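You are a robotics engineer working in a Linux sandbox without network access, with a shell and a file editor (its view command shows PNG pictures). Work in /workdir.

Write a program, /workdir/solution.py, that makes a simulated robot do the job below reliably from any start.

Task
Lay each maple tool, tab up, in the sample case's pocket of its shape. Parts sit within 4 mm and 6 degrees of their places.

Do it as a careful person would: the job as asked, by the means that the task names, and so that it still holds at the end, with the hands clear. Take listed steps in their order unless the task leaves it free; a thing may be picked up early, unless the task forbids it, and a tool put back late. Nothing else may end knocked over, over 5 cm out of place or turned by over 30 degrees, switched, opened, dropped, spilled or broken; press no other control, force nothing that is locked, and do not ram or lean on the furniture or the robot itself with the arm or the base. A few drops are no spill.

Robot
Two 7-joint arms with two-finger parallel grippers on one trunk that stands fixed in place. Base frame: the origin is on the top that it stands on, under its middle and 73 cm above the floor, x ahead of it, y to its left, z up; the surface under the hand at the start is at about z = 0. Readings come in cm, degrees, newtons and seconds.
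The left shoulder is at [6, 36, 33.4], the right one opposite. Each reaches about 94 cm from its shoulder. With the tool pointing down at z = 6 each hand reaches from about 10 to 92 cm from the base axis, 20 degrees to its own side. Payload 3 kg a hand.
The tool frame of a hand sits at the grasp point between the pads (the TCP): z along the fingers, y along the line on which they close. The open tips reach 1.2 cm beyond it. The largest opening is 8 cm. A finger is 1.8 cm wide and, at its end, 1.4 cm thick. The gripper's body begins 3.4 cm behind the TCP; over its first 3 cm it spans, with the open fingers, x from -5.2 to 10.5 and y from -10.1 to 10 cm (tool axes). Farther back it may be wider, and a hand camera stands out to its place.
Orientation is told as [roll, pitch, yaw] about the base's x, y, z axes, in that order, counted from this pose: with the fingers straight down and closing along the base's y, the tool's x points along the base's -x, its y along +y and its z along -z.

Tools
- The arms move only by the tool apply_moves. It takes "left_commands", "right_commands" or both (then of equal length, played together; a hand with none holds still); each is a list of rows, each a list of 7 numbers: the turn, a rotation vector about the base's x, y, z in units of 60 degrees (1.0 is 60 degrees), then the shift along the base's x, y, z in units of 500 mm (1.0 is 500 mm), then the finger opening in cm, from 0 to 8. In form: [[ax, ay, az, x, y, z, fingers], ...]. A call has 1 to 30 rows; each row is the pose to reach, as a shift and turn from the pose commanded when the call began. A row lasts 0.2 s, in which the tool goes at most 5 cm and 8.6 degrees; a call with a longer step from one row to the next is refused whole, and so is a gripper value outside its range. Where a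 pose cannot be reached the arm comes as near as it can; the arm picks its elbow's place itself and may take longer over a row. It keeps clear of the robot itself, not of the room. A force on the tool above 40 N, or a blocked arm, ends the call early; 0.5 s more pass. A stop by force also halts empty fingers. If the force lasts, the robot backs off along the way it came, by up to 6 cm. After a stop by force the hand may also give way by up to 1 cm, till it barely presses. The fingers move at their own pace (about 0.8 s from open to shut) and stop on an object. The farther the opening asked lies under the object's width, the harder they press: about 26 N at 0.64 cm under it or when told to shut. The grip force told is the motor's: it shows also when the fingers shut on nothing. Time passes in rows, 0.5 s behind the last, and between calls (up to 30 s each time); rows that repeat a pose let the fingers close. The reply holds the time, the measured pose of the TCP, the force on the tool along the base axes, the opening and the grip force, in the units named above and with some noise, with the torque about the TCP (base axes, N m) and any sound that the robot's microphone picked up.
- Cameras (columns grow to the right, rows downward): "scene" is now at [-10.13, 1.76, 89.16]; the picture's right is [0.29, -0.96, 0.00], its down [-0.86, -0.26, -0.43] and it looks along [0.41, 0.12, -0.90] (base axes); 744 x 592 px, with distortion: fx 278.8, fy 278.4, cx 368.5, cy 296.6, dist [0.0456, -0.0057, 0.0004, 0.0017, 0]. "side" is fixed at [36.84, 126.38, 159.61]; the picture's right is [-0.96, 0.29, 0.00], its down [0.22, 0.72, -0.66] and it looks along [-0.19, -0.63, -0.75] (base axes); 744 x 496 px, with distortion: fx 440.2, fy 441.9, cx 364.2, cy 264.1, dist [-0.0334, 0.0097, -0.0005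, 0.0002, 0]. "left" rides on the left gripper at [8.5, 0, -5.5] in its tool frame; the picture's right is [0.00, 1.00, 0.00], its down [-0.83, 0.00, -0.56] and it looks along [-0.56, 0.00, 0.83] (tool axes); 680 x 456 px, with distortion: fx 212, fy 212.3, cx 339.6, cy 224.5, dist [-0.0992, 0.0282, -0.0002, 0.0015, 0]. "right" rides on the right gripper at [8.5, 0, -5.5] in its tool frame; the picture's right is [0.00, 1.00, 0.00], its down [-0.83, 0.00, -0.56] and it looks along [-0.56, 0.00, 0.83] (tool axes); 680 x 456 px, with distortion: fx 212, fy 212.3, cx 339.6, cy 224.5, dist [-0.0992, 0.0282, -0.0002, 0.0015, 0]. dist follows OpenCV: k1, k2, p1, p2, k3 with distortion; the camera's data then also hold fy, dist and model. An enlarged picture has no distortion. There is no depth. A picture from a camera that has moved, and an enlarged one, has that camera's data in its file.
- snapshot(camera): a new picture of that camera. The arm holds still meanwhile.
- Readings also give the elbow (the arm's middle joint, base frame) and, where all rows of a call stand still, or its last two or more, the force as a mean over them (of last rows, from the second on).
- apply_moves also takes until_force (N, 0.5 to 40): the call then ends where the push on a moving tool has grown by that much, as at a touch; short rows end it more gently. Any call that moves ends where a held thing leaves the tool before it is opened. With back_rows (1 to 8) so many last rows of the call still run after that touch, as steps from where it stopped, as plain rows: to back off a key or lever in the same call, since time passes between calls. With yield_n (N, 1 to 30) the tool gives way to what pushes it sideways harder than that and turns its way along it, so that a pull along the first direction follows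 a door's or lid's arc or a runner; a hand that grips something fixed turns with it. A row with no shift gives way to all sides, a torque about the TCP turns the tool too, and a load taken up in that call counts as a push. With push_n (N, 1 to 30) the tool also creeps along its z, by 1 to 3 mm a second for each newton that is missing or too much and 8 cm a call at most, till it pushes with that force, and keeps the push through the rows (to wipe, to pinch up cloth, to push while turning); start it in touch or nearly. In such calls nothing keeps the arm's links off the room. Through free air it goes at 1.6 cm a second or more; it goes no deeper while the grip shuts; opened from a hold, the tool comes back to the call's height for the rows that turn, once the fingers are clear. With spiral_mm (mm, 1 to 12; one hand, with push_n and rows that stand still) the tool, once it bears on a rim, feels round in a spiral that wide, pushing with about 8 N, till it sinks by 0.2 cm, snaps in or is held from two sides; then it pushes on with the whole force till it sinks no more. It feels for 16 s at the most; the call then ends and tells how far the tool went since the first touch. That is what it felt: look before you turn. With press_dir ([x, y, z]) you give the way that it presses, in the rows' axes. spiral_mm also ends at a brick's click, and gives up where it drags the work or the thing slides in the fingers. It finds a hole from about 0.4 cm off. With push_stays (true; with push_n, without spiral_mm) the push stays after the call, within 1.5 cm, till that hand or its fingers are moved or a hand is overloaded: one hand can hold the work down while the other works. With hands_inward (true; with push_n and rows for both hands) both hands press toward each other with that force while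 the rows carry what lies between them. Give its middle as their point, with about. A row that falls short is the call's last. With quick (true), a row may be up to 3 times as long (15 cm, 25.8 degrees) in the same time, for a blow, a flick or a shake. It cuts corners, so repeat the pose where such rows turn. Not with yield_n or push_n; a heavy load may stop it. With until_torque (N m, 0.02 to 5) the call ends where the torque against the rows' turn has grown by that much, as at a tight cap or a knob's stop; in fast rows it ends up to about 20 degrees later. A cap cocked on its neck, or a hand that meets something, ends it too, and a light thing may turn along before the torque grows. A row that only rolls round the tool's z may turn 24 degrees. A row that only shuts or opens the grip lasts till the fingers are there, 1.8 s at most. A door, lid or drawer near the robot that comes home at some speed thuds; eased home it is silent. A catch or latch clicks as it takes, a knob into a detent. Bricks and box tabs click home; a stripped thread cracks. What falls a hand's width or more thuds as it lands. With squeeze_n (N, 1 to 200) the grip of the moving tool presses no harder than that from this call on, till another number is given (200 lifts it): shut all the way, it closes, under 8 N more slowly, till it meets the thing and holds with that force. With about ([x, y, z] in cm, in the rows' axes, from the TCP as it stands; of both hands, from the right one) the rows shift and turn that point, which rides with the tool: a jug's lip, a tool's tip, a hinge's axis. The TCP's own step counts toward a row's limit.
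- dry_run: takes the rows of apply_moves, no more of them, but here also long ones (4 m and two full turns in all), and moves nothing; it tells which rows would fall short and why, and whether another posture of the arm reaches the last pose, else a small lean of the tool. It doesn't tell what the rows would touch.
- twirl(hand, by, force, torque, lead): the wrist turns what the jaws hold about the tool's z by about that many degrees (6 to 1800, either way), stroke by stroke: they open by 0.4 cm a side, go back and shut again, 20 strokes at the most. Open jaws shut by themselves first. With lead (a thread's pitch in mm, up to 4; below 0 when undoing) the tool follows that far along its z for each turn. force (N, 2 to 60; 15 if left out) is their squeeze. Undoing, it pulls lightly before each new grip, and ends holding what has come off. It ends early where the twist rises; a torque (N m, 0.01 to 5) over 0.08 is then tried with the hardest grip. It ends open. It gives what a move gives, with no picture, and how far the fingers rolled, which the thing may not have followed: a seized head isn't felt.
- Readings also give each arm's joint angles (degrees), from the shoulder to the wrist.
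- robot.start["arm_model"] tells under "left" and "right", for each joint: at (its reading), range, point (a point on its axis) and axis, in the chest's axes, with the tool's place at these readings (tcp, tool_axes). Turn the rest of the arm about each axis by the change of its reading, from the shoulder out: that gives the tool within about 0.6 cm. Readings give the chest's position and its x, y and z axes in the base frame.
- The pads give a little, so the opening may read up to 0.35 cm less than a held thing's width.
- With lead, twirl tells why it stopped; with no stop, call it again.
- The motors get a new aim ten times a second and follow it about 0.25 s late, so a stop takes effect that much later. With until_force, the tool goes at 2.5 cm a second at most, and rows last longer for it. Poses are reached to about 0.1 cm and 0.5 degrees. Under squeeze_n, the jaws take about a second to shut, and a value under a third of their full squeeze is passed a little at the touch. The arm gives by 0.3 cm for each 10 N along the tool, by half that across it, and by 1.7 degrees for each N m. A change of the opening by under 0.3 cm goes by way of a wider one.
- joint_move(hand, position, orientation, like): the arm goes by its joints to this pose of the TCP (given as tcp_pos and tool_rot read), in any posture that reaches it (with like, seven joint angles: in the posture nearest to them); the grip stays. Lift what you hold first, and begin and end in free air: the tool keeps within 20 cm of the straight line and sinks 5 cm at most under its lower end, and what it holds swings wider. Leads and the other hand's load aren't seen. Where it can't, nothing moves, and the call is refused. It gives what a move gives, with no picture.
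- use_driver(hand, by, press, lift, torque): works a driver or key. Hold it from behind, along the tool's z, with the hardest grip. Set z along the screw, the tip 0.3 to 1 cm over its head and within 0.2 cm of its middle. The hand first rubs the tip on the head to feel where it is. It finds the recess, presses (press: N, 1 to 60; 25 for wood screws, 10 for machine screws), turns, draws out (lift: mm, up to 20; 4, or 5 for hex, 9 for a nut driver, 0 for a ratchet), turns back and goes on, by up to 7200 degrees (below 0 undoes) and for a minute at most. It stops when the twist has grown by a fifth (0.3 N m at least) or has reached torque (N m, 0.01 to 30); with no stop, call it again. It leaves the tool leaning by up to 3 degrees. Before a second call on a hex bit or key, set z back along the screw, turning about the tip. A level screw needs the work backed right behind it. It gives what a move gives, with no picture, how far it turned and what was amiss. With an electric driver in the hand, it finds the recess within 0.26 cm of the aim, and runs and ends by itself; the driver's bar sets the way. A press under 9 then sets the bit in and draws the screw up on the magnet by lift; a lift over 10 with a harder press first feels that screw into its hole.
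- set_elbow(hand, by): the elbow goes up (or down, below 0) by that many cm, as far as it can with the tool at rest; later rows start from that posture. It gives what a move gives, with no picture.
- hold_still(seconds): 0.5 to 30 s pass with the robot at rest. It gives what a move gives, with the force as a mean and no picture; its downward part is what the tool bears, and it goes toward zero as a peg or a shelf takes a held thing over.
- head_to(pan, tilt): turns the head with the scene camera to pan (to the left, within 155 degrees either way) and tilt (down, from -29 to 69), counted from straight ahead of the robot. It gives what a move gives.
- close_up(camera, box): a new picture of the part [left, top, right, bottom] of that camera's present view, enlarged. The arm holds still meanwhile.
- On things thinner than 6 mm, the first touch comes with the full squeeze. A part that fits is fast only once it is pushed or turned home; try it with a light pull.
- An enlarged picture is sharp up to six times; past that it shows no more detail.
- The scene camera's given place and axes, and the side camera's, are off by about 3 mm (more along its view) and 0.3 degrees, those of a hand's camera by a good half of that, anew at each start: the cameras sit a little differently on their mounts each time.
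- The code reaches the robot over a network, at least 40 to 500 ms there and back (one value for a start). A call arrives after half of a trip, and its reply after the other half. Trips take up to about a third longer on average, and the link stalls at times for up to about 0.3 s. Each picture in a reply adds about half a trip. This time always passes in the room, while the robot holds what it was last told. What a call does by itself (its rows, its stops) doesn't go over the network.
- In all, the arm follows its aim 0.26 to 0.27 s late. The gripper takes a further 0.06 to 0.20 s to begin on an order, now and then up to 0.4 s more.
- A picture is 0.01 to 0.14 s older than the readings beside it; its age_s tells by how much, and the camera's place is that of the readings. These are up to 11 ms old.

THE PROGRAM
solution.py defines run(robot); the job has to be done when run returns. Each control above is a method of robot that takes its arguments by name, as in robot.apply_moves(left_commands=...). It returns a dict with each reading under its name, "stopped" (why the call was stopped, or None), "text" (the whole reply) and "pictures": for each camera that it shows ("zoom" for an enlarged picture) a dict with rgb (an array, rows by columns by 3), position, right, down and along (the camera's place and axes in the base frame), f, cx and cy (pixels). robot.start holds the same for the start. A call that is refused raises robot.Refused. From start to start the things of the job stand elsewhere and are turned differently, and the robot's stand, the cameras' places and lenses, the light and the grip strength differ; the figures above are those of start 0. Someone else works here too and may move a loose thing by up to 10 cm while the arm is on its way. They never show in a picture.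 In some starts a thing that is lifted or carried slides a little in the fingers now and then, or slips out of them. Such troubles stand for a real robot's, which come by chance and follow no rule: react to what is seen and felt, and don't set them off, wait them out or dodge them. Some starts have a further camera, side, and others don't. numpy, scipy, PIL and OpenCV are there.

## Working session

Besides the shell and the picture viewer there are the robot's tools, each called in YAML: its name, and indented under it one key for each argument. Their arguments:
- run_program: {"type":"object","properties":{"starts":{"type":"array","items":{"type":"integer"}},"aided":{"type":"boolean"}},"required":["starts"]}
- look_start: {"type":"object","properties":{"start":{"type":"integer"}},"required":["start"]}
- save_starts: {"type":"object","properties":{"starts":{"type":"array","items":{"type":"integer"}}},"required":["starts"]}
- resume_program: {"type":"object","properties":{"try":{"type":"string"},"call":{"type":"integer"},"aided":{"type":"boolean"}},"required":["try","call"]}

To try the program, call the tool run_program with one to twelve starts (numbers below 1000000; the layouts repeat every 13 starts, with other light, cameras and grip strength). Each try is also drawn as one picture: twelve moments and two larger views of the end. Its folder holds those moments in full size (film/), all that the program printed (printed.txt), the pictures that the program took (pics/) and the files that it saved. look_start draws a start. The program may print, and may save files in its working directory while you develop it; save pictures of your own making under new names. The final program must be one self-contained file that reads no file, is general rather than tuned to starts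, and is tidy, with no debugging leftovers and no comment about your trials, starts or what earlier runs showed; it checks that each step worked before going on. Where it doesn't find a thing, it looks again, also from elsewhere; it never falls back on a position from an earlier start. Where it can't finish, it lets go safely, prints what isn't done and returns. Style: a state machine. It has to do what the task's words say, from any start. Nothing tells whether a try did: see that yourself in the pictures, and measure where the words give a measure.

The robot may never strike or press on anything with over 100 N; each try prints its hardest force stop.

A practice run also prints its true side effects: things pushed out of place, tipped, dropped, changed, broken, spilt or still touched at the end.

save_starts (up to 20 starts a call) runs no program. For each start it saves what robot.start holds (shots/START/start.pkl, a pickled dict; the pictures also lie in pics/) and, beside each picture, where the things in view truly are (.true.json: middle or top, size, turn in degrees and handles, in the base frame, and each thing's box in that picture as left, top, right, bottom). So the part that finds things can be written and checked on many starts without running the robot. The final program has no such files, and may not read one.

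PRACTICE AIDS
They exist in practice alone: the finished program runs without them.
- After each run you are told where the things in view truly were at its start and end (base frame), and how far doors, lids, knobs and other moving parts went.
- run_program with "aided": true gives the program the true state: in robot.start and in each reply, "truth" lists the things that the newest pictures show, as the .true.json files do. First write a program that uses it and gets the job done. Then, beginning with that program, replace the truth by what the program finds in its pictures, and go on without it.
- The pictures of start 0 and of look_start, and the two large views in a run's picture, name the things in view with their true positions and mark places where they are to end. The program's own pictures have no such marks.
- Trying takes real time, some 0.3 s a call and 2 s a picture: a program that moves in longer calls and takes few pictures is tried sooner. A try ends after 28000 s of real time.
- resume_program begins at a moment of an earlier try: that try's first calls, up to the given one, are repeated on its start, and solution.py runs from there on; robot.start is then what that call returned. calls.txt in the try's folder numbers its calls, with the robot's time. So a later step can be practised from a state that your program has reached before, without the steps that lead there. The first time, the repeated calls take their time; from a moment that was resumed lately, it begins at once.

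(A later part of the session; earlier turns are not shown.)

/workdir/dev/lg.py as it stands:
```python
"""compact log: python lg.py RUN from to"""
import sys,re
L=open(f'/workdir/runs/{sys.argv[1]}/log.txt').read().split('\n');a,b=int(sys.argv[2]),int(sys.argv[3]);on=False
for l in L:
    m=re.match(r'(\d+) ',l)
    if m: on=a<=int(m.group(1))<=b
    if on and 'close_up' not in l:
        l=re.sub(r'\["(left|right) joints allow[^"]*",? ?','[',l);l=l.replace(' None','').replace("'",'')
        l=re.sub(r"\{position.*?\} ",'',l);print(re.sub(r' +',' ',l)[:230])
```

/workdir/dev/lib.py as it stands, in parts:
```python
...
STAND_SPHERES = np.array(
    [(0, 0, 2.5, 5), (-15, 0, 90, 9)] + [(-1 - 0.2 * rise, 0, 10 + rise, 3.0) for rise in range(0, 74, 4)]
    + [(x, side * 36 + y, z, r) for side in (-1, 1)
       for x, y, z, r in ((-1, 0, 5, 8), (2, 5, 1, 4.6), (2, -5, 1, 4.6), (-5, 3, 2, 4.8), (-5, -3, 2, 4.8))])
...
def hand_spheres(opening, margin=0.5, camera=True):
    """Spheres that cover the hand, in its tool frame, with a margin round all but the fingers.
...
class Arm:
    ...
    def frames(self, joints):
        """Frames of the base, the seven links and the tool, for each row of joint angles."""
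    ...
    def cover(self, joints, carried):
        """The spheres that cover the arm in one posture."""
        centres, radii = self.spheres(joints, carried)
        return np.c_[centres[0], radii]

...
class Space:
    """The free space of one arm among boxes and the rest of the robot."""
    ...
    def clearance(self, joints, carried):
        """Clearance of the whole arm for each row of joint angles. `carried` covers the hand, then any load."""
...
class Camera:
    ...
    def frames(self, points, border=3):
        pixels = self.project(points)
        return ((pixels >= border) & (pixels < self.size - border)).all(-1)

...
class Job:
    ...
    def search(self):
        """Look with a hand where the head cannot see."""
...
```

```bash
cd /workdir; python dev/lg.py 012_start0 115 132; echo ......; python dev/lg.py 012_start0 350 360; echo .....; python dev/lg.py 012_start0 1436 1448; echo ....; python dev/lg.py 012_start0 1872 1892
```

```text
115 203.2 apply_moves left {rows: 1, last: [-0.04, -0.1, -0.01, 0.04, 0.12, 0.75, 0.0]} -> [37.15, 32.97, 9.84] [-0.8, 3.6, -0.4] [39.7, -6.7, -37.9, 169.2, -9.3, 19.9, 10.6] 3.93 [-0.1, -0.7, 0.1] []
 # fit stubby driver view 43 ag 0.84 seen 0.85 moved [-0. 0.02 0. -0. 0. 0.12] err [ 0.49 -0.37 -0.45 -0.47 -0.5 0.14] tilt 6
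 # fit stubby driver view 43 ag 0.83 seen 0.85 moved [-0.1 0.05 0.11 0.43 0.22 0.46] err [ 0.39 -0.34 -0.34 -0.03 -0.27 0.48] tilt 6
117 204.7 apply_moves left {rows: 1, last: [0.47, 0.5, -0.16, 0.06, -0.13, -0.12, 0.0]} -> [37.17, 32.84, 9.69] [-0.3, 4.2, -0.4] [40.0, -6.0, -37.5, 168.7, -9.2, 20.5, 11.2] 3.93 [-0.5, 0.0, -1.2] []
118 206.6 apply_moves left {rows: 12, last: [-0.04, -0.1, -0.13, 0.04, 0.0, -2.22, 0.0], until_force: 3.0} -> [37.26, 32.93, 9.06] [-0.2, 4.2, -0.4] [41.2, -4.0, -37.8, 168.5, -6.2, 18.9, 9.0] 3.93 [-0.8, -0.5, 1.0] stopped in row
119 207.7 apply_moves left {rows: 1, last: [-0.14, -0.1, -0.12, -0.05, -0.09, 0.76, 0.0]} -> [37.16, 32.79, 9.83] [-0.3, 4.2, -0.4] [39.7, -6.4, -37.2, 168.8, -9.6, 20.8, 11.6] 3.93 [0.2, 0.0, -0.8] []
 # fit stubby driver view 44 ag 0.84 seen 0.85 moved [-0. 0. 0. -0. 0. -0.19] err [ 0.56 -0.42 -0.49 0.04 0.1 -0.09] tilt 6
 # fit stubby driver view 44 ag 0.83 seen 0.85 moved [-0.11 0.05 0.12 0.49 0.12 0.21] err [ 0.45 -0.37 -0.37 0.53 0.22 0.31] tilt 6
121 209.2 apply_moves left {rows: 1, last: [-0.04, -0.1, 0.06, 0.04, -0.07, -0.11, 0.0]} -> [37.26, 32.67, 9.72] [-0.3, 4.2, -0.4] [40.1, -5.9, -37.2, 168.6, -8.9, 20.5, 11.3] 3.93 [0.0, -0.5, -0.2] []
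122 210.2 apply_moves left {rows: 1, last: [-0.03, -0.08, 0.05, -0.05, 0.04, -0.0, 0.0]} -> [37.25, 32.67, 9.72] [-0.3, 4.2, -0.4] [40.1, -5.9, -37.2, 168.6, -8.9, 20.5, 11.3] 3.93 [0.7, 0.1, -0.6] []
123 211.2 apply_moves left {rows: 1, last: [-0.02, -0.06, 0.04, -0.03, 0.03, -0.0, 0.0]} -> [37.14, 32.68, 9.72] [-0.3, 4.2, -0.4] [40.0, -6.1, -37.2, 168.8, -9.2, 20.4, 11.4] 3.93 [0.1, 0.1, 0.6] []
124 212.2 apply_moves left {rows: 1, last: [-0.02, -0.06, 0.04, 0.04, 0.02, -0.0, 0.0]} -> [37.27, 32.79, 9.7] [-0.3, 4.2, -0.4] [40.0, -5.9, -37.3, 168.6, -8.9, 20.5, 11.1] 3.93 [0.8, 0.1, 0.1] []
125 214.0 apply_moves left {rows: 12, last: [-0.04, -0.1, 0.06, -0.07, -0.07, -2.23, 0.0], until_force: 3.0} -> [37.3, 32.8, 9.07] [-0.4, 4.1, -0.3] [41.3, -3.9, -37.7, 168.5, -5.5, 18.8, 8.7] 3.93 [-0.5, -1.2, 1.9] stopped in row
126 215.1 apply_moves left {rows: 1, last: [0.06, -0.0, -0.04, -0.1, -0.08, 0.75, 0.0]} -> [37.14, 32.67, 9.79] [-0.5, 4.1, -0.3] [39.8, -6.4, -37.0, 168.9, -8.9, 20.6, 11.3] 3.93 [-0.4, -0.2, -0.4] []
 # fit stubby driver view 45 ag 0.78 seen 0.85 moved [-0.03 0.02 0. -0. 0. -0.02] err [ 0.52 -0.43 -0.42 -0.16 0. 0. ] tilt 5
 # fit stubby driver view 45 ag 0.83 seen 0.85 moved [-0.13 0.04 0.1 0.48 1.31 0.39] err [ 0.42 -0.41 -0.32 0.32 1.31 0.41] tilt 5
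128 216.6 apply_moves left {rows: 1, last: [0.16, -0.0, -0.03, 0.09, 0.27, -0.07, 0.0]} -> [37.14, 33.0, 9.71] [-0.5, 4.1, -0.3] [39.6, -6.1, -37.3, 168.9, -8.9, 20.3, 10.8] 3.93 [-0.7, -1.2, 0.2] []
129 217.6 apply_moves left {rows: 1, last: [0.13, -0.0, -0.02, 0.07, -0.05, 0.01, 0.0]} -> [37.25, 32.99, 9.7] [0.0, 4.1, -0.2] [39.3, -5.9, -36.9, 168.6, -9.8, 20.5, 11.7] 3.93 [-0.2, -0.9, 0.3] []
130 218.6 apply_moves left {rows: 1, last: [-0.2, 0.0, -0.06, -0.01, -0.03, 0.01, 0.0]} -> [37.24, 32.98, 9.71] [0.0, 4.1, -0.3] [39.3, -5.9, -36.9, 168.6, -9.8, 20.5, 11.7] 3.93 [-0.4, 0.2, 0.4] []
131 219.6 apply_moves left {rows: 1, last: [-0.2, 0.0, 0.0, -0.01, -0.03, 0.0, 0.0]} -> [37.27, 32.87, 9.7] [-0.5, 4.1, -0.8] [39.8, -5.9, -37.3, 168.7, -8.6, 20.3, 10.2] 3.93 [1.1, -0.3, -0.1] []
132 221.5 apply_moves left {rows: 12, last: [0.16, -0.0, 0.47, -0.04, 0.07, -2.23, 0.0], until_force: 3.0} -> [37.29, 32.8, 9.04] [-0.5, 3.8, -0.4] [41.0, -4.0, -37.5, 168.7, -5.6, 18.3, 8.7] 3.93 [0.2, 0.0, 1.0] stopped in row 5 
......
350 snapshot left {} -> 
 # fit mallet view 112 ag 0.99 seen 1.00 moved [ 0.02 -0.18 -0. 0. 0. -1.03] err [-0.03 -0.04 -0. 0. 0. -0.53] tilt 0
 # STATE choose mallet
 # PLAN mallet left w 3.9 gcost 3.8 cost 4.3 slant 10 to [40.88 11.02 4.3 ] [ -92. 10. 5. 153. 13. 26. -153.] cpu 0.8
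 # STATE approach mallet
352 630.7 apply_moves left {rows: 2, last: [0.0, 0.0, 0.0, 0.0, 0.0, 0.0, 5.7]} -> [8.36, 74.48, 6.99] [0.0, 0.2, -53.6] [-83.0, 9.1, -3.0, 158.1, 1.8, 12.7, -141.3] 5.74 [0.4, 0.0, 0.5] []
353 632.0 joint_move left -> [8.25, 74.44, 7.2] [0.0, -10.1, -53.3] [-89.3, 9.8, 2.1, 152.8, 14.0, 25.9, -153.7] 5.74 [-0.5, -0.3, -1.0] 
 # fit mallet view 113 ag 0.87 seen 1.00 moved [ 0.09 -0.07 -0. 0. 0. 0.12] err [ 0.06 -0.11 -0. 0. 0. -0.41] tilt 0
 # STATE grasp mallet
355 633.5 apply_moves left {rows: 1, last: [0.08, 0.06, -0.11, 0.1, -0.0, -1.67, 5.7]} -> [8.29, 74.49, 5.54] [0.0, -10.1, -53.8] [-89.4, 13.0, 2.4, 152.2, 14.8, 23.4, -154.8] 5.74 [0.3, -0.1, 0.5] []
356 635.3 apply_moves left {rows: 5, last: [0.08, 0.06, 0.39, 0.06, -0.05, -2.41, 5.7], until_force: 6.0} -> [8.34, 74.43, 3.11] [0.0, -10.1, -53.2] [-92.4, 17.8, 5.4, 151.3, 14.4, 19.3, -154.4] 5.74 [-0.3, -0.9, 0.5] []
357 636.9 apply_moves left {rows: 2, last: [0.0, 0.0, 0.0, 0.0, 0.0, 0.0, 0.0]} -> [8.33, 74.42, 3.14] [0.0, -9.9, -53.2] [-92.3, 17.7, 5.4, 151.5, 14.4, 19.1, -154.3] 3.94 [0.5, -0.8, 0.2] []
 # STATE carry mallet
358 638.6 apply_moves left {rows: 4, last: [0.0, 0.0, 0.0, 0.0, 0.0, 4.0, 0.0]} -> [8.41, 74.46, 7.01] [0.0, -9.8, -53.3] [-91.7, 10.1, 4.5, 153.0, 13.0, 25.1, -152.6] 3.94 [0.1, -0.2, 0.1] []
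 # fit mallet view 114 ag 0.77 seen 0.89 moved [ 0.05 0.05 -0. 0. 0. 0. ] err [ 0.19 -0.02 -0.03 0.08 0.06 -0.51] tilt 0
 # fit mallet view 114 ag 0.85 seen 0.90 moved [ 0. 0.05 -0.03 1.88 1.3 -0.23] err [ 0.14 -0.02 -0.06 1.96 1.36 -0.74] tilt 0
 # SETBACK carry there is no way to carry the mallet
 # STATE recover mallet
360 642.4 apply_moves left {rows: 14, last: [0.0, 0.0, 0.0, 0.0, 0.0, -5.51, 0.0], until_force: 3.0} -> [8.45, 74.53, 3.11] [0.0, -9.9, -53.2] [-92.0, 17.8, 5.2, 151.3, 14.6, 19.1, -154.3] 3.94 [-0.4, 0.5, -0.9] stopped in row 12 
.....
1436 2608.2 apply_moves left {rows: 5, last: [-0.09, -0.3, 0.04, -0.09, 0.06, -2.43, 5.3], until_force: 6.0} -> [30.09, 75.2, 3.13] [0.1, -20.1, -33.6] [-55.6, 24.4, -4.3, 137.4, 50.6, 28.8, -140.2] 5.3 [-0.2, 0.5, 0.6] []
1437 2610.3 apply_moves left {rows: 2, last: [0.0, 0.0, 0.0, 0.0, 0.0, 0.0, 0.0]} -> [30.07, 75.19, 3.13] [0.1, -20.2, -33.6] [-55.6, 24.4, -4.3, 137.5, 50.7, 28.8, -140.2] 3.55 [0.0, 0.2, 0.2] []
 # STATE carry clamp
1438 2611.9 apply_moves left {rows: 4, last: [0.0, 0.0, 0.0, 0.0, 0.0, 4.0, 0.0]} -> [30.02, 75.24, 7.22] [0.1, -20.1, -33.6] [-54.0, 17.7, -6.9, 139.8, 45.0, 32.3, -134.6] 3.55 [0.7, 0.4, 0.1] []
 # fit clamp view 527 ag 0.83 seen 0.66 moved [-0.02 -0.05 0. -0. 0. -0.12] err [ 0.1 -0.06 -0.01 0.06 0.08 -0.61] tilt 0
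 # fit clamp view 527 ag 0.86 seen 0.68 moved [-0.07 -0.01 0.03 -0.12 0.07 -0.19] err [ 0.05 -0.02 0.02 -0.06 0.16 -0.68] tilt 0
1440 2616.9 apply_moves left {rows: 18, last: [0.0, 0.08, -76.65, 1.31, -23.19, 5.1, 0.0]} -> [31.27, 52.03, 12.26] [0.2, -20.2, -110.0] [-38.4, -7.8, 1.9, 162.7, 16.8, 43.2, -160.6] 3.55 [0.5, 0.4, -0.7] []
1441 2621.3 apply_moves left {rows: 18, last: [0.29, -0.06, -70.1, -2.84, -31.81, 0.06, 0.0]} -> [28.46, 20.32, 12.32] [-0.2, -19.7, 179.9] [2.9, -13.3, 30.6, 166.5, 24.1, 45.0, -168.4] 3.55 [0.6, -0.7, -0.8] []
 # STATE seat clamp
 # fit clamp view 528 ag 0.77 seen 0.67 moved [-0.01 0. 0. 0. 0. -0.07] err [-0.13 0.01 0.07 0.28 -0.5 -0.28] tilt 1
 # fit clamp view 528 ag 0.76 seen 0.66 moved [0.05 0.01 0.05 0.17 0.43 0.03] err [-0.08 0.02 0.12 0.45 -0.07 -0.19] tilt 1
1443 2623.3 apply_moves left {rows: 3, last: [-0.28, 0.5, 0.25, -0.02, -0.06, -2.74, 0.0]} -> [28.37, 20.25, 9.7] [-0.2, -20.3, 180.0] [2.2, -6.4, 31.0, 166.3, 22.4, 38.9, -167.5] 3.55 [0.1, -0.1, 0.4] []
 # fit clamp view 529 ag 0.59 seen 0.48 moved [ 0.06 0. 0. -0. -0. -0.09] err [-0.1 -0.06 0.07 0.28 0.1 -0.27] tilt 0
 # fit clamp view 529 ag 0.54 seen 0.50 moved [ 0.09 0. 0.02 0.02 0. -0.08] err [-0.07 -0.06 0.09 0.3 0.1 -0.27] tilt 0
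 # SETBACK seat the clamp does not sit in the fingers as it should
 # STATE recover clamp
1445 2625.5 apply_moves left {rows: 21, last: [0.0, 0.0, 0.0, 0.0, 0.0, -8.2, 0.0], until_force: 3.0} -> [28.44, 20.25, 8.49] [-0.2, -20.3, 179.9] [1.8, -3.1, 31.0, 166.1, 21.0, 35.9, -166.8] 3.55 [-0.1, -0.6, -0.8] stopped in row
1446 2626.9 apply_moves left {rows: 2, last: [0.0, 0.0, 0.0, 0.0, 0.0, 0.0, 5.3]} -> [28.57, 20.25, 8.48] [0.1, -20.3, -179.7] [1.7, -2.9, 30.8, 166.0, 21.5, 35.8, -167.1] 5.35 [-0.2, -0.8, -0.5] []
1447 2628.6 apply_moves left {rows: 4, last: [0.0, 0.0, 0.0, 0.0, 0.0, 4.0, 5.3]} -> [28.49, 20.17, 12.45] [0.1, -20.3, -179.7] [3.4, -13.2, 29.8, 166.1, 24.3, 45.7, -168.3] 5.35 [1.3, 0.1, 0.3] []
 # STATE choose 
 # STATE search 
1448 2633.0 joint_move left -> [33.31, 15.38, 34.44] [-1.8, 16.5, -82.8] [36.2, -28.8, 5.3, 143.5, -7.2, 78.7, -39.7] 5.35 [0.1, 0.4, 0.2] 
....
1872 3343.4 apply_moves right {rows: 5, last: [-0.2, -0.26, -0.13, -0.08, 0.0, -2.42, 2.6], until_force: 6.0} -> [24.75, 30.34, 8.94] [0.3, 30.2, -90.5] [49.2, 42.3, 20.9, 111.5, -35.5, 0.9, -172.5] 2.68 [0.3, -0.7, -0.4] []
1873 3345.2 apply_moves right {rows: 2, last: [0.0, 0.0, 0.0, 0.0, 0.0, 0.0, 0.0]} -> [24.83, 30.31, 8.94] [0.3, 29.9, -90.5] [48.9, 42.4, 21.2, 111.4, -35.5, 1.4, -172.7] 0.7 [0.1, 0.4, -0.7] []
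 # STATE carry angle key
1874 3346.8 apply_moves right {rows: 4, last: [0.0, 0.0, 0.0, 0.0, 0.0, 4.0, 0.0]} -> [24.84, 30.43, 12.94] [0.3, 29.9, -90.5] [44.3, 38.3, 26.7, 112.9, -34.5, 5.5, -173.9] 0.7 [-0.2, -0.4, -0.3] []
 # fit angle key view 737 ag 0.78 seen 0.68 moved [-0.01 -0.04 -0. -0. 0. 0.38] err [-0.07 0.13 1.15 -0. 0. -0.2 ] tilt 1
 # fit angle key view 737 ag 0.94 seen 0.66 moved [ 0.01 0.06 -0.54 7.43 -0.01 0.59] err [-0.05 0.23 0.61 7.43 0.03 0.01] tilt 1
1876 3351.7 apply_moves right {rows: 18, last: [0.1, 0.26, 0.62, -0.0, -0.31, -0.12, 0.0]} -> [24.74, 30.03, 12.85] [0.3, 29.9, -90.0] [43.7, 38.1, 27.1, 113.7, -34.8, 5.1, -174.2] 0.7 [0.2, -0.6, 0.3] []
1877 3356.1 apply_moves right {rows: 18, last: [0.1, 0.26, 0.12, 0.1, 0.09, -0.49, 0.0]} -> [24.87, 30.12, 12.37] [-0.2, 29.9, -90.2] [43.2, 39.0, 27.5, 113.2, -34.8, 5.1, -174.6] 0.7 [-0.6, 0.3, -0.1] []
 # STATE seat angle key
 # fit angle key view 738 ag 0.87 seen 0.67 moved [ 0.01 0. -0. 0. 0. -0.08] err [-0.04 0.21 0.65 7.43 0.49 0.45] tilt 1
 # fit angle key view 738 ag 0.90 seen 0.66 moved [ 0.01 -0.03 -0.04 0.51 0.15 -0.08] err [-0.05 0.17 0.61 7.94 0.64 0.44] tilt 1
1879 3358.3 apply_moves right {rows: 4, last: [-7.43, -0.49, -0.48, -0.05, 0.41, -2.16, 0.0]} -> [24.89, 30.52, 10.24] [0.1, 22.8, -90.5] [46.1, 41.2, 26.5, 108.7, -31.6, 14.1, -176.6] 0.7 [0.5, -0.5, 0.0] []
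 # fit angle key view 739 ag 0.90 seen 0.67 moved [ 0.01 0. -0. 0. 0. -0.03] err [-0. 0.06 0.54 0.33 0.27 -0.03] tilt 7
 # fit angle key view 739 ag 0.90 seen 0.63 moved [ 0. -0.03 0.07 2.59 0.04 -0.03] err [-0. 0.03 0.61 2.92 0.31 -0.02] tilt 7
1881 3359.8 apply_moves right {rows: 1, last: [-0.33, -0.27, 0.0, -0.08, 0.01, -0.33, 0.0]} -> [24.77, 30.54, 10.03] [0.7, 22.3, -90.2] [47.0, 41.2, 25.7, 108.5, -32.1, 14.4, -175.9] 0.7 [0.0, -0.3, 0.0] []
1882 3361.6 apply_moves right {rows: 12, last: [0.17, 0.28, -0.07, 0.04, -0.01, -2.37, 0.0], until_force: 3.0} -> [24.81, 30.59, 9.56] [0.6, 22.3, -90.2] [47.2, 41.8, 25.4, 108.1, -32.5, 14.2, -175.7] 0.7 [-0.9, 0.7, 0.7] stopped 
1883 3362.7 apply_moves right {rows: 1, last: [0.17, 0.19, -0.11, 0.0, -0.06, 0.45, 0.0]} -> [24.8, 30.42, 9.99] [0.0, 22.8, -90.5] [46.1, 41.4, 26.4, 108.9, -32.1, 13.8, -176.1] 0.7 [-0.1, -0.5, -0.3] []
 # fit angle key view 740 ag 0.90 seen 0.66 moved [-0.01 -0.05 -0. 0. 0. -0.1 ] err [-0. -0. 0.59 0.33 0.36 -0.09] tilt 8
 # fit angle key view 740 ag 0.87 seen 0.66 moved [-0.01 -0.05 0.12 2.96 0.04 -0.1 ] err [-0. 0. 0.71 3.29 0.4 -0.08] tilt 8
1885 3364.2 apply_moves right {rows: 1, last: [-0.33, -0.36, 0.07, 0.02, 0.17, -0.08, 0.0]} -> [24.9, 30.63, 9.95] [0.6, 22.3, -90.2] [46.8, 41.5, 25.9, 108.1, -32.3, 14.6, -175.9] 0.7 [-0.7, 1.1, 0.4] []
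1886 3365.2 apply_moves right {rows: 1, last: [0.14, 0.15, -0.0, -0.07, -0.03, -0.03, 0.0]} -> [24.79, 30.64, 9.96] [0.6, 22.3, -90.2] [46.9, 41.5, 25.8, 108.2, -32.4, 14.6, -175.7] 0.7 [0.1, 0.2, -0.5] []
1887 3366.4 apply_moves right {rows: 12, last: [0.17, 0.19, -0.0, 0.03, -0.05, -2.3, 0.0], until_force: 3.0} -> [24.8, 30.64, 9.96] [0.6, 22.3, -90.2] [46.9, 41.5, 25.9, 108.2, -32.4, 14.6, -175.8] 0.7 [-0.2, -0.1, -0.3] ["right h
1888 3367.4 apply_moves right {rows: 1, last: [0.17, 0.19, -0.0, 0.02, -0.05, 0.05, 0.0]} -> [24.89, 30.53, 9.93] [0.0, 22.8, -90.5] [46.0, 41.6, 26.5, 108.6, -32.1, 13.9, -176.2] 0.7 [-0.1, 0.0, -0.8] []
 # fit angle key view 741 ag 0.92 seen 0.66 moved [ 0. 0. -0. 0. 0. -0.] err [-0.01 0.01 0.63 0.33 0.36 -0.1 ] tilt 8
 # fit angle key view 741 ag 0.89 seen 0.64 moved [-0. -0.02 0.03 1.54 0.03 -0.02] err [-0.01 -0.01 0.66 1.87 0.39 -0.1 ] tilt 8
1890 3369.0 apply_moves right {rows: 1, last: [-0.33, -0.36, 0.07, -0.07, -0.06, -0.02, 0.0]} -> [24.79, 30.56, 9.94] [0.6, 22.3, -90.2] [46.8, 41.4, 25.8, 108.4, -32.5, 14.5, -175.7] 0.7 [-0.3, -0.2, 0.1] []
1891 3370.1 apply_moves right {rows: 1, last: [0.14, 0.15, 0.0, 0.02, -0.07, -0.02, 0.0]} -> [24.83, 30.53, 9.93] [0.1, 22.8, -90.5] [46.2, 41.6, 26.4, 108.6, -32.3, 13.8, -176.1] 0.7 [0.7, -0.2, 0.7] []
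1892 3371.1 apply_moves right {rows: 1, last: [-0.2, -0.16, 0.07, -0.01, -0.04, -0.01, 0.0]} -> [24.86, 30.53, 9.96] [0.3, 22.7, -90.3] [46.4, 41.5, 26.2, 108.6, -32.4, 14.0, -175.9] 0.7 [0.1, 1.3, -0.2] []
```

```bash
cd /workdir; grep -h -E "^[0-9]+ " runs/012_start*/log.txt | sed -E 's/"(left|right) joints allow[^"]*",? ?//' | grep -E "\[[\"']" | sed -E 's/.*-> //' | cut -c1-420 | grep -v "^None" | awk '{k=$0; gsub(/[-0-9.]+/,"",k); if(c[k]++<2) print}' | head -30; grep -h REFUSED runs/012_start*/log.txt | cut -c1-420 | head; grep -h "^1887 " runs/012_start0/log.txt
```

```text
[14.13, -9.05, 3.16] [0.3, -10.2, -156.9] [69.0, 23.5, 11.1, 143.4, 26.5, 12.4, -103.7] 3.93 [0.1, -1.2, -0.5] stopped in row 7 (left hand): the force on the tool changed by as much as was asked; the commanded pose now lies on the row's line, as far along as the tool got ["stopped in row 7 (left hand): the force on the tool changed by as much as was asked; the commanded pose now lies on the row's line, as far along a
[37.16, 32.74, 9.07] [-0.3, 4.2, -0.4] [41.5, -4.2, -37.9, 168.7, -6.3, 18.8, 9.4] 3.93 [-0.2, -0.1, 0.5] stopped in row 6 (left hand): the force on the tool changed by as much as was asked; the commanded pose now lies on the row's line, as far along as the tool got ["stopped in row 6 (left hand): the force on the tool changed by as much as was asked; the commanded pose now lies on the row's line, as far along as the
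[37.26, 32.93, 9.06] [-0.2, 4.2, -0.4] [41.2, -4.0, -37.8, 168.5, -6.2, 18.9, 9.0] 3.93 [-0.8, -0.5, 1.0] stopped in row 6 (left hand): the force on the tool changed by as much as was asked; the commanded pose now lies on the row's line, as far along as the tool got ["stopped in row 6 (left hand): the force on the tool changed by as much as was asked; the commanded pose now lies on the row's line, as far along as the
[37.3, 32.8, 9.07] [-0.4, 4.1, -0.3] [41.3, -3.9, -37.7, 168.5, -5.5, 18.8, 8.7] 3.93 [-0.5, -1.2, 1.9] stopped in row 5 (left hand): the force on the tool changed by as much as was asked; the commanded pose now lies on the row's line, as far along as the tool got ["stopped in row 5 (left hand): the force on the tool changed by as much as was asked; the commanded pose now lies on the row's line, as far along as the t
[37.29, 32.8, 9.04] [-0.5, 3.8, -0.4] [41.0, -4.0, -37.5, 168.7, -5.6, 18.3, 8.7] 3.93 [0.2, 0.0, 1.0] stopped in row 5 (left hand): the force on the tool changed by as much as was asked; the commanded pose now lies on the row's line, as far along as the tool got ["stopped in row 5 (left hand): the force on the tool changed by as much as was asked; the commanded pose now lies on the row's line, as far along as the to
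[37.48, 32.77, 9.03] [-0.9, 2.5, -0.8] [41.2, -3.8, -37.7, 169.2, -4.8, 16.4, 7.5] 3.93 [-0.4, 1.0, 0.2] stopped in row 5 (left hand): the force on the tool changed by as much as was asked; the commanded pose now lies on the row's line, as far along as the tool got ["stopped in row 5 (left hand): the force on the tool changed by as much as was asked; the commanded pose now lies on the row's line, as far along as the 
[37.2, 32.68, 8.97] [-0.7, 2.7, 0.0] [40.9, -4.0, -37.2, 169.5, -5.4, 16.4, 9.0] 3.93 [-0.3, -0.6, -0.6] stopped in row 4 (left hand): the force on the tool changed by as much as was asked; the commanded pose now lies on the row's line, as far along as the tool got ["stopped in row 4 (left hand): the force on the tool changed by as much as was asked; the commanded pose now lies on the row's line, as far along as the 
[37.64, 32.45, 7.54] [-0.1, 0.0, 0.5] [53.1, 57.6, 17.8, 69.9, -18.4, 55.3, 73.2] 3.99 [-0.3, 0.3, -0.3] stopped in row 10 (right hand): the force on the tool changed by as much as was asked; the commanded pose now lies on the row's line, as far along as the tool got ["stopped in row 10 (right hand): the force on the tool changed by as much as was asked; the commanded pose now lies on the row's line, as far along as 
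[8.44, 74.26, 3.12] [-0.1, 40.1, -53.3] [-73.2, 18.1, -7.4, 152.1, -124.4, 32.0, -10.9] 3.95 [-1.1, 0.3, 0.8] stopped in row 7 (left hand): the force on the tool changed by as much as was asked; the commanded pose now lies on the row's line, as far along as the tool got ["stopped in row 7 (left hand): the force on the tool changed by as much as was asked; the commanded pose now lies on the row's line, as far along as
[8.45, 74.53, 3.11] [0.0, -9.9, -53.2] [-92.0, 17.8, 5.2, 151.3, 14.6, 19.1, -154.3] 3.94 [-0.4, 0.5, -0.9] stopped in row 12 (left hand): the force on the tool changed by as much as was asked; the commanded pose now lies on the row's line, as far along as the tool got ["stopped in row 12 (left hand): the force on the tool changed by as much as was asked; the commanded pose now lies on the row's line, as far along as
[8.53, 74.47, 2.97] [0.0, 0.1, -53.4] [-87.3, 17.8, 0.6, 156.2, -2.1, 6.0, -138.0] 3.96 [-0.2, 0.2, 0.7] stopped in row 12 (left hand): the force on the tool changed by as much as was asked; the commanded pose now lies on the row's line, as far along as the tool got ["stopped in row 12 (left hand): the force on the tool changed by as much as was asked; the commanded pose now lies on the row's line, as far along as th
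[40.76, 9.74, 7.73] [-0.2, -1.9, -0.1] [-79.9, -25.0, 125.9, 146.6, 49.8, 24.8, 2.1] 3.95 [-0.1, 0.5, 2.0] stopped in row 10 (left hand): the force on the tool changed by as much as was asked; the commanded pose now lies on the row's line, as far along as the tool got ["stopped in row 10 (left hand): the force on the tool changed by as much as was asked; the commanded pose now lies on the row's line, as far along as 
[41.44, 28.31, 7.8] [-0.2, -14.4, -0.1] [8.1, 10.1, -9.9, 155.3, -98.2, -2.3, 97.0] 3.92 [-0.4, -0.1, 0.7] stopped in row 10 (left hand): the force on the tool changed by as much as was asked; the commanded pose now lies on the row's line, as far along as the tool got ["stopped in row 10 (left hand): the force on the tool changed by as much as was asked; the commanded pose now lies on the row's line, as far along as 
[31.95, 45.7, 3.24] [0.0, 30.0, 143.8] [-0.1, 10.7, -22.8, 165.7, 111.7, 31.8, 11.2] 0.81 [-0.4, -0.1, -0.5] stopped in row 12 (left hand): the force on the tool changed by as much as was asked; the commanded pose now lies on the row's line, as far along as the tool got ["stopped in row 12 (left hand): the force on the tool changed by as much as was asked; the commanded pose now lies on the row's line, as far along a
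[25.97, 50.14, 3.21] [-0.1, 40.1, 127.5] [-43.4, 11.8, -7.1, 165.6, 74.8, 42.1, 3.3] 3.93 [0.6, 1.3, -0.7] stopped in row 7 (left hand): the force on the tool changed by as much as was asked; the commanded pose now lies on the row's line, as far along as the tool got ["stopped in row 7 (left hand): the force on the tool changed by as much as was asked; the commanded pose now lies on the row's line, as far along as th
[33.61, 30.2, 8.95] [0.0, -29.2, -90.1] [-7.0, -5.3, 13.0, 170.0, 70.4, 32.3, -150.4] 0.73 [-0.7, 0.7, 0.3] stopped in row 4 (left hand): the force on the tool changed by as much as was asked; the commanded pose now lies on the row's line, as far along as the tool got ["stopped in row 4 (left hand): the force on the tool changed by as much as was asked; the commanded pose now lies on the row's line, as far along as t
[34.58, 9.48, 8.32] [-0.3, -0.1, 90.1] [56.9, 22.9, 0.9, 129.8, -1.2, 27.1, -31.3] 0.69 [-0.5, -1.2, 1.2] stopped in row 10 (right hand): the force on the tool changed by as much as was asked; the commanded pose now lies on the row's line, as far along as the tool got ["stopped in row 10 (right hand): the force on the tool changed by as much as was asked; the commanded pose now lies on the row's line, as far along as
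[28.62, 29.5, 8.05] [-0.3, 6.6, -89.6] [44.5, 46.7, 29.3, 96.7, -29.4, 38.1, -183.1] 0.78 [1.3, 0.0, 1.3] stopped in row 10 (right hand): the force on the tool changed by as much as was asked; the commanded pose now lies on the row's line, as far along as the tool got ["stopped in row 10 (right hand): the force on the tool changed by as much as was asked; the commanded pose now lies on the row's line, as far along as
[28.6, 29.48, 8.01] [-0.3, 7.0, -90.3] [44.4, 46.6, 29.3, 97.0, -29.7, 37.6, -182.1] 0.78 [-0.5, 0.2, 0.1] stopped in row 9 (right hand): the force on the tool changed by as much as was asked; the commanded pose now lies on the row's line, as far along as the tool got ["stopped in row 9 (right hand): the force on the tool changed by as much as was asked; the commanded pose now lies on the row's line, as far along as 
[30.28, 11.94, 8.29] [-0.2, 0.0, 90.2] [78.9, 23.8, -14.6, 129.4, 12.2, 27.9, -35.6] 0.71 [0.0, -0.3, 0.1] stopped in row 10 (right hand): the force on the tool changed by as much as was asked; the commanded pose now lies on the row's line, as far along as the tool got ["stopped in row 10 (right hand): the force on the tool changed by as much as was asked; the commanded pose now lies on the row's line, as far along a
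[23.58, 11.18, 7.71] [-0.3, 10.2, -90.2] [32.4, -0.2, 22.2, 166.9, -14.8, 22.4, -21.4] 0.76 [-0.4, -0.7, 0.2] stopped in row 11 (left hand): the force on the tool changed by as much as was asked; the commanded pose now lies on the row's line, as far along as the tool got ["stopped in row 11 (left hand): the force on the tool changed by as much as was asked; the commanded pose now lies on the row's line, as far along 
[46.21, -6.21, 3.13] [0.2, -19.6, 113.1] [14.5, 28.7, 19.9, 134.9, 34.2, 18.0, -114.0] 0.77 [-0.4, 0.2, 0.5] stopped in row 12 (right hand): the force on the tool changed by as much as was asked; the commanded pose now lies on the row's line, as far along as the tool got ["stopped in row 12 (right hand): the force on the tool changed by as much as was asked; the commanded pose now lies on the row's line, as far along
[46.24, -6.37, 3.96] [-0.1, -20.0, 113.9] [16.8, 26.9, 17.6, 135.0, 37.2, 19.9, -116.8] 0.72 [0.6, 0.8, 0.9] stopped in row 12 (right hand): the force on the tool changed by as much as was asked; the commanded pose now lies on the row's line, as far along as the tool got ["stopped in row 12 (right hand): the force on the tool changed by as much as was asked; the commanded pose now lies on the row's line, as far along
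[24.8, 30.64, 9.96] [0.6, 22.3, -90.2] [46.9, 41.5, 25.9, 108.2, -32.4, 14.6, -175.8] 0.7 [-0.2, -0.1, -0.3]  ["right hand out of reach, approached as far as the arm can: row 2 (row 2: the arm would meet the robot's body; short by 0.4 cm and 0.0 degrees)", ]
[24.85, 30.63, 9.9] [0.5, 22.3, -90.3] [46.4, 41.7, 26.3, 108.0, -33.0, 14.8, -175.4] 0.7 [-0.5, -0.2, -1.1]  ["right hand out of reach, approached as far as the arm can: row 2 (row 2: the arm would meet the robot's body; short by 0.3 cm and 0.0 degrees)", ]
[24.85, 30.42, 9.45] [-0.1, 22.7, -90.2] [52.0, 40.2, 20.7, 109.6, -20.2, 11.8, -185.0] 0.73 [0.7, 0.3, 0.1] stopped in row 5 (right hand): the force on the tool changed by as much as was asked; the commanded pose now lies on the row's line, as far along as the tool got ["stopped in row 5 (right hand): the force on the tool changed by as much as was asked; the commanded pose now lies on the row's line, as far along a
[24.91, 30.66, 9.64] [-0.1, 22.7, -90.2] [51.6, 40.4, 21.3, 109.0, -21.0, 12.3, -184.5] 0.73 [0.4, -0.1, 0.8] stopped in row 4 (right hand): the force on the tool changed by as much as was asked; the commanded pose now lies on the row's line, as far along as the tool got ["stopped in row 4 (right hand): the force on the tool changed by as much as was asked; the commanded pose now lies on the row's line, as far along 
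[24.74, 30.59, 9.67] [-0.1, 22.7, -90.2] [51.4, 40.3, 21.5, 109.3, -21.5, 12.3, -184.0] 0.73 [-0.1, 1.4, 0.5] stopped in row 5 (right hand): the force on the tool changed by as much as was asked; the commanded pose now lies on the row's line, as far along as the tool got ["right hand out of reach, approached as far as the arm can: row 4 (row 4: the arm would meet the robot's body; short by 0.3 cm and 0.0 degrees)", "
[24.74, 30.59, 9.6] [-0.2, 22.6, -90.2] [51.4, 40.4, 21.5, 109.2, -21.7, 12.4, -183.8] 0.73 [-1.3, 0.9, -0.3] stopped in row 2 (right hand): the force on the tool changed by as much as was asked; the commanded pose now lies on the row's line, as far along as the tool got ["stopped in row 2 (right hand): the force on the tool changed by as much as was asked; the commanded pose now lies on the row's line, as far along 
[24.82, 30.6, 9.4] [0.4, 26.5, -90.3] [47.0, 42.3, 24.3, 109.7, -35.2, 7.8, -173.6] 0.72 [0.3, -0.4, 0.2] stopped in row 5 (right hand): the force on the tool changed by as much as was asked; the commanded pose now lies on the row's line, as far along as the tool got ["stopped in row 5 (right hand): the force on the tool changed by as much as was asked; the commanded pose now lies on the row's line, as far along as t
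REFUSED joint_move left {'position': [39.9, 22.7, 66.4], 'orientation': [-6.1, 63.3, 155.2], 'like': [22.5, -60.6, -0.3, 145.3, -7.5, 32.2, -175.0]} it found no way there; nothing moved
REFUSED joint_move right {'position': [-39.9, -44.5, 74.6], 'orientation': [87.1, -22.2, -38.4], 'like': [33.1, -62.7, 62.3, 10.5, -19.4, 140.6, 107.3]} it found no way there; nothing moved
1887 3366.4 apply_moves right {'rows': 12, 'last': [0.17, 0.19, -0.0, 0.03, -0.05, -2.3, 0.0], 'until_force': 3.0} -> [24.8, 30.64, 9.96] [0.6, 22.3, -90.2] [46.9, 41.5, 25.9, 108.2, -32.4, 14.6, -175.8] 0.7 [-0.2, -0.1, -0.3]  ["right hand out of reach, approached as far as the arm can: row 2 (row 2: the arm would meet the robot's body; short by 0.4 cm and 0.0 degrees)", "right joints allow a turn about the tool's z of: [0.0, -50.0]"]
```

```bash
cd /workdir; python - <<'E'
import re
for r in ('012_start0','012_start2'):
    L=open(f'runs/{r}/log.txt').read().split('\n');st=None;n=0
    for l in L:
        m=re.search(r'STATE (\w+) ?(.*)',l)
        if m:
            if st=='seat': print(r,nm,'tries',n,'->',m.group(1),zs)
            st,nm=m.groups();n=0;zs=[]
        elif st=='seat' and 'until_force' in l: n+=1;zs.append(re.search(r'-> \[(.*?)\]',l).group(1).split()[-1])
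        if 'PLAN' in l and 'cpu' in l and float(l.split()[-1])>3: print(l)
E
python dev/lg.py 012_start0 1928 1937
```

```text
012_start0 stubby driver tries 6 -> recover ['9.07', '9.06', '9.07', '9.04', '9.03', '9.03']
012_start0 stubby driver tries 1 -> release ['7.54']
012_start0 mallet tries 1 -> release ['7.73']
012_start0 open spanner tries 1 -> release ['7.8']
012_start0 ring spanner tries 3 -> release ['8.95', '9.25', '8.07']
012_start0 pliers tries 1 -> release ['8.32']
012_start0 tape measure tries 1 -> release ['7.79']
012_start0 magnifier tries 2 -> release ['8.05', '8.01']
012_start0 plumb bob tries 1 -> release ['8.5']
012_start0 clamp tries 0 -> recover []
012_start0 dusting brush tries 1 -> release ['8.29']
012_start0 pocket level tries 1 -> release ['7.71']
012_start0 angle key tries 1 -> release ['7.85']
012_start0 angle key tries 6 -> recover ['9.56', '9.96', '9.66', '9.56', '9.68', '9.9']
012_start0 angle key tries 6 -> recover ['9.45', '9.78', '9.74', '9.64', '9.73', '9.67']
012_start0 angle key tries 6 -> recover ['9.79', '9.37', '9.86', '9.4', '9.82', '9.68']
012_start0 try square tries 1 -> release ['7.87']
012_start2 stubby driver tries 1 -> release ['7.62']
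012_start2 mallet tries 1 -> release ['7.88']
012_start2 open spanner tries 1 -> release ['7.85']
012_start2 ring spanner tries 1 -> release ['7.74']
012_start2 pliers tries 1 -> release ['7.58']
012_start2 tape measure tries 1 -> release ['7.63']
012_start2 magnifier tries 1 -> release ['7.83']
012_start2 plumb bob tries 1 -> release ['8.42']
012_start2 clamp tries 1 -> release ['7.91']
012_start2 dusting brush tries 1 -> release ['7.48']
012_start2 pocket level tries 1 -> release ['7.71']
012_start2 angle key tries 1 -> release ['7.75']
012_start2 try square tries 1 -> release ['8.29']
1928 snapshot right {} -> 
 # fit angle key view 751 ag 0.78 seen 1.00 moved [-0.07 0. -0. 0. -0. -0.61] err [ 0.24 -0.41 1.15 0. -0. 0.39] tilt 0
 # STATE choose 
 # PLAN angle key right w 0.8 gcost 1.7 cost 3.0 slant 20 to [23.84 30.54 4.3 ] [ 39. 40. 35. 109. -36. 22. -174.] cpu 1.1
 # STATE approach angle key
1930 3420.2 apply_moves right {rows: 2, last: [0.0, 0.0, 0.0, 0.0, 0.0, 0.0, 2.6]} -> [35.89, 19.91, 30.61] [7.3, 12.8, 52.5] [57.6, 23.7, 2.0, 88.1, 8.1, 80.2, 5.6] 2.61 [-0.4, -0.3, -0.7] []
1931 3423.9 joint_move right -> [34.22, 25.6, 17.22] [-1.7, 4.1, -176.5] [46.4, 33.1, 22.2, 99.4, -20.1, 47.7, -105.2] 2.61 [-0.7, 0.4, -0.1] 
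1932 3426.1 joint_move right -> [36.33, 28.48, 16.72] [0.6, 19.6, -116.2] [38.5, 36.3, 28.1, 103.0, -34.1, 27.8, -156.5] 2.61 [0.6, -0.5, 0.0] 
1933 3427.5 joint_move right -> [24.93, 29.77, 12.95] [0.1, 20.1, -90.4] [37.2, 40.3, 36.5, 108.9, -38.9, 22.4, -172.2] 2.61 [-0.5, -0.6, 0.2] 
 # fit angle key view 752 ag 0.84 seen 0.96 moved [-0.21 0.55 0. -0. 0. -0.33] err [ 0.04 0.14 1.15 -0. -0. 0.06] tilt 0
 # STATE grasp angle key
1935 3429.0 apply_moves right {rows: 1, last: [-0.1, 0.1, -0.51, -0.2, 0.6, -1.58, 2.6]} -> [24.73, 30.37, 11.29] [-0.1, 20.1, -91.1] [39.4, 42.5, 34.5, 107.1, -40.2, 21.5, -170.4] 2.61 [-0.2, 0.2, 0.2] []
1936 3430.6 apply_moves right {rows: 5, last: [-0.1, -0.09, 0.12, 0.0, 0.0, -2.32, 2.6], until_force: 6.0} -> [24.77, 30.39, 10.23] [0.0, 20.1, -91.1] [40.1, 43.7, 33.5, 106.7, -41.2, 20.6, -169.8] 2.61 [0.6, 0.3, -0.5] ["right ha
1937 3432.2 apply_moves right {rows: 2, last: [0.0, 0.0, 0.0, 0.0, 0.0, 0.0, 0.0]} -> [24.77, 30.4, 10.24] [0.0, 19.8, -91.1] [40.1, 43.7, 33.6, 106.5, -41.0, 21.1, -170.0] 0.01 [-0.7, -0.3, -0.6] []
 # SETBACK grasp the jaws closed to 0.01 cm on the angle key
 # STATE recover angle key
```

```bash
cd /workdir; grep -h "^dry" runs/*/log.txt | cut -c1-420 | awk '{k=$0; sub(/.*\} /,"",k); gsub(/[-0-9.]+/,"",k); if(c[k]++<1) print}' | head; grep -n "dry" dev/*.py | head; grep -h "out of reach" runs/012_start*/log.txt | sed -E 's/stopped in row[^[]*//; s/"(left|right) joints allow.*//' | cut -c1-330 | sed -E 's/apply_moves//; s/hand out of reach, approached as far as the arm can//' | head -40
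```

```text
dry right {'rows': 29, 'last': [-3.29, 14.4, 24.8, -36.23, 32.59, -1.94, 3.0]} right hand would fall short: row 27, 28, 29 (row 27: the arm would meet the robot's body; short by 0.6 cm and 0.0 degrees; no clear posture reaches the last pose from here; it does with the tool turned by [-6.0, 14.0, 0.0] degrees about the base axes)
dry right {'rows': 29, 'last': [-26.28, 13.04, 124.24, -35.24, 29.44, -1.03, 3.0]} right hand would fall short: row 26, 27, 28, 29 (row 26: the arm would meet the robot's body; short by 1.0 cm and 0.0 degrees; no clear posture reaches the last pose from here; it does with the tool turned by [12.0, 9.0, 0.0] degrees about the base axes)
dry right {'rows': 29, 'last': [3.99, -7.24, 56.82, -35.7, 27.5, -6.54, 3.0]} right hand would fall short: row 23, 24, 25, 26, 27, 28, 29 (row 23: the arm would meet the robot's body; short by 0.9 cm and 0.0 degrees; no clear posture reaches the last pose from here)
dry right {'rows': 29, 'last': [1.0, -1.24, 76.75, -35.42, 30.94, -1.91, 3.0]} right hand would fall short: row 28, 29 (row 28: the arm would meet the robot's body; short by 1.1 cm and 0.0 degrees; no clear posture reaches the last pose from here; it does with the tool turned by [-15.0, 3.0, 0.0] degrees about the base axes)
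dry right {'rows': 29, 'last': [12.5, 29.95, -44.91, -37.22, 33.58, -2.15, 3.0]} right hand would fall short: row 25, 26, 27, 28, 29 (row 25: the arm would meet the robot's body; short by 0.7 cm and 0.0 degrees; no clear posture reaches the last pose from here)
dry right {'rows': 29, 'last': [9.98, 32.35, -34.07, -35.54, 27.91, -5.89, 3.0]} right hand would fall short: row 29 (row 29: the arm would meet the robot's body; short by 0.4 cm and 0.0 degrees; no clear posture reaches the last pose from here; it does with the tool turned by [-21.0, 14.0, 17.0] degrees about the base axes)
dry right {'rows': 29, 'last': [16.19, -21.38, 72.23, -35.55, 31.33, -1.88, 3.0]} right hand would fall short: row 25, 26, 27, 28, 29 (row 25: the arm would meet the robot's body; short by 0.6 cm and 0.0 degrees; no clear posture reaches the last pose from here; it does with the tool turned by [-29.0, 8.0, 0.0] degrees about the base axes)
dry right {'rows': 29, 'last': [29.78, -2.49, 167.15, -35.7, 27.5, -6.82, 3.0]} every row is in reach
dry right {'rows': 29, 'last': [-2.39, 1.23, 124.56, -31.91, -3.89, -6.98, 3.0]} right hand would fall short: row 14, 15, 16, 17, 18, 19, 20, 21, 22, 23, 24, 25, 26, 27, 28, 29 (row 14: the arm would meet the robot's body; short by 0.9 cm and 0.0 degrees; no clear posture reaches the last pose from here)
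dry right {'rows': 29, 'last': [-47.05, 8.39, 152.61, -35.33, 28.65, -5.33, 3.0]} right hand would fall short: row 21, 22, 23, 24, 25, 26, 27, 28, 29 (row 21: the arm would meet the robot's body; short by 0.8 cm and 0.0 degrees; no clear posture reaches the last pose from here)
dev/spy.py:20:            if name=='dry_run': print('dry',h,a,r['text'][:300].replace('\n','|'),file=s.f,flush=True);return r
1887 3366.4  right {'rows': 12, 'last': [0.17, 0.19, -0.0, 0.03, -0.05, -2.3, 0.0], 'until_force': 3.0} -> [24.8, 30.64, 9.96] [0.6, 22.3, -90.2] [46.9, 41.5, 25.9, 108.2, -32.4, 14.6, -175.8] 0.7 [-0.2, -0.1, -0.3]  ["right : row 2 (row 2: the arm would meet the robo
1913 3392.4  right {'rows': 12, 'last': [0.17, 0.47, -0.07, -0.16, 0.01, -2.34, 0.0], 'until_force': 3.0} -> [24.85, 30.63, 9.9] [0.5, 22.3, -90.3] [46.4, 41.7, 26.3, 108.0, -33.0, 14.8, -175.4] 0.7 [-0.5, -0.2, -1.1]  ["right : row 2 (row 2: the arm would meet the ro
1915 3394.4  right {'rows': 22, 'last': [0.0, 0.0, 0.0, 0.0, 0.0, -8.42, 0.0], 'until_force': 3.0} -> [24.84, 30.64, 9.92] [0.5, 22.3, -90.3] [46.4, 41.7, 26.3, 108.0, -33.0, 14.8, -175.4] 0.7 [0.1, 0.4, 0.2]  ["right : row 1 (row 1: the arm would meet the robot's bod
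1936 3430.6  right {'rows': 5, 'last': [-0.1, -0.09, 0.12, 0.0, 0.0, -2.32, 2.6], 'until_force': 6.0} -> [24.77, 30.39, 10.23] [0.0, 20.1, -91.1] [40.1, 43.7, 33.5, 106.7, -41.2, 20.6, -169.8] 2.61 [0.6, 0.3, -0.5]  ["right : row 4 (row 4: the arm would meet the robot
2003 3536.7  right {'rows': 12, 'last': [0.09, 0.05, -0.11, -0.01, 0.02, -2.27, 0.0], 'until_force': 3.0} -> [24.74, 30.59, 9.67] [-0.1, 22.7, -90.2] [51.4, 40.3, 21.5, 109.3, -21.5, 12.3, -184.0] 0.73 [-0.1, 1.4, 0.5] ["right : row 4 (row 4: the arm would meet the ro
2004 3537.8  right {'rows': 1, 'last': [-0.01, 0.05, -0.11, -0.05, -0.03, 0.44, 0.0]} -> [24.74, 30.58, 9.67] [-0.2, 22.7, -90.2] [51.4, 40.3, 21.5, 109.3, -21.5, 12.3, -184.0] 0.73 [0.2, -0.6, 0.2]  ["right : row 1 (row 1: the arm would meet the robot's body; short b
```

```bash
cd /workdir/dev; cat > t1.py <<'E'
from lib import *
np.set_printoptions(precision=1,suppress=True,linewidth=170)
for q in ([46.9,41.5,25.9,108.2,-32.4,14.6,-175.8],[40.1,43.7,33.5,106.7,-41.2,20.6,-169.8],[51.4,40.3,21.5,109.3,-21.5,12.3,-184.0],[44.5,46.7,29.3,96.7,-29.4,38.1,-183.1],[48.9,42.4,21.2,111.4,-35.5,1.4,-172.7],[52.0,40.2,20.7,109.6,-20.2,11.8,-185.0]):
    q=np.array(q);sp=Space('right',[]);a=sp.arm;H=hand_spheres(1)
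    c=a.cover(q,H);link=np.r_[a.sphere_link,np.full(len(H),8)]
    fl=np.r_[a.sphere_link,np.full(len(H),8)]
    g=np.linalg.norm(c[:,None,:3]-sp.fellow[:,:3],axis=2)-c[:,3:]-sp.fellow[:,3];i,j=np.unravel_index(g.argmin(),g.shape)
    s=np.linalg.norm(c[link>=2,None,:3]-STAND_SPHERES[:,:3],axis=2)-c[link>=2,3:]-STAND_SPHERES[:,3]
    print(q,'clear',sp.clearance(q[None],H),'fellow',round(g.min(),1),'link',link[i],c[i],'vs',fl[j],sp.fellow[j],'stand',round(s.min(),1), 'wrist',a.frames(q)[0,[5,7],:3,3].ravel())
E
python t1.py; grep -h "^1870 \|^1871 \|^1869 " ../runs/012_start0/log.txt | cut -c1-300; grep -E "^[0-9]+ [0-9.]+ joint_move left" ../runs/012_start0/log.txt | awk '$1<1887' | tail -1 | cut -c1-330
```

```text
[  46.9   41.5   25.9  108.2  -32.4   14.6 -175.8] clear [0.3] fellow 4.3 link 8 [16.6 28.6 14.8  2.6] vs 1 [ 6.  36.  16.4  6. ] stand 10.8 wrist [25.1 14.7 25.8 24.5 22.8 29.1]
[  40.1   43.7   33.5  106.7  -41.2   20.6 -169.8] clear [0.3] fellow 4.3 link 8 [16.6 28.7 15.3  2.6] vs 1 [ 6.  36.  16.4  6. ] stand 11.1 wrist [26.1 15.1 26.7 24.6 23.2 29.7]
[  51.4   40.3   21.5  109.3  -21.5   12.3 -184. ] clear [0.5] fellow 4.5 link 8 [16.7 28.5 14.6  2.6] vs 1 [ 6.  36.  16.4  6. ] stand 10.8 wrist [24.2 14.5 25.3 24.8 22.6 28.7]
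[  44.5   46.7   29.3   96.7  -29.4   38.1 -183.1] clear [2.3] fellow 6.3 link 6 [28.7 26.4 32.   5.2] vs 2 [13.4 34.7 33.4  6. ] stand 13.5 wrist [28.3 18.4 27.6 28.7 27.1 28.6]
[  48.9   42.4   21.2  111.4  -35.5    1.4 -172.7] clear [1.] fellow 5.0 link 8 [16.6 27.7 13.5  2.6] vs 0 [ 6.  36.  10.1  6.3] stand 10.6 wrist [25.7 12.4 22.5 24.6 20.  26.8]
[  52.    40.2   20.7  109.6  -20.2   11.8 -185. ] clear [0.8] fellow 4.8 link 8 [16.8 28.3 14.4  2.6] vs 1 [ 6.  36.  16.4  6. ] stand 10.9 wrist [24.1 14.3 25.1 25.  22.4 28.5]
1869 3339.9 joint_move right {'position': [25.0, 30.4, 13.0], 'orientation': [0.0, 30.0, -90.1], 'like': [44.0, 38.3, 27.2, 113.0, -31.8, 5.5, -177.0]} -> [25.0, 30.4, 13.04] [0.0, 29.9, -90.2] [43.5, 38.4, 27.6, 113.0, -32.9, 5.8, -176.1] 2.68 [0.5, -0.4, 0.0]  
1870 None close_up right {'box': [220, 191, 437, 337]} -> None None None None None  
1871 3341.4 apply_moves right {'rows': 1, 'last': [0.1, -0.0, -0.38, -0.18, -0.09, -1.63, 2.6]} -> [24.9, 30.31, 11.43] [-0.3, 30.2, -90.6] [45.3, 39.9, 25.3, 112.7, -33.9, 3.6, -174.7] 2.68 [0.7, 0.2, 0.7]  ["right joints allow a turn about the tool's z of: [190.0, -60.0]"]
1862 3325.5 joint_move left {'position': [14.2, 82.8, 40.0], 'orientation': [0.0, 0.0, 80.0], 'like': [-80.0, -15.0, 0.0, 125.0, 0.0, 70.0, 0.0]} -> [14.19, 82.73, 39.95] [-0.3, -0.1, 80.0] [-77.0, -15.2, -2.9, 125.2, -0.4, 69.9, 0.4] 1.74 [0.1, 0.0, 0.6]  
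```

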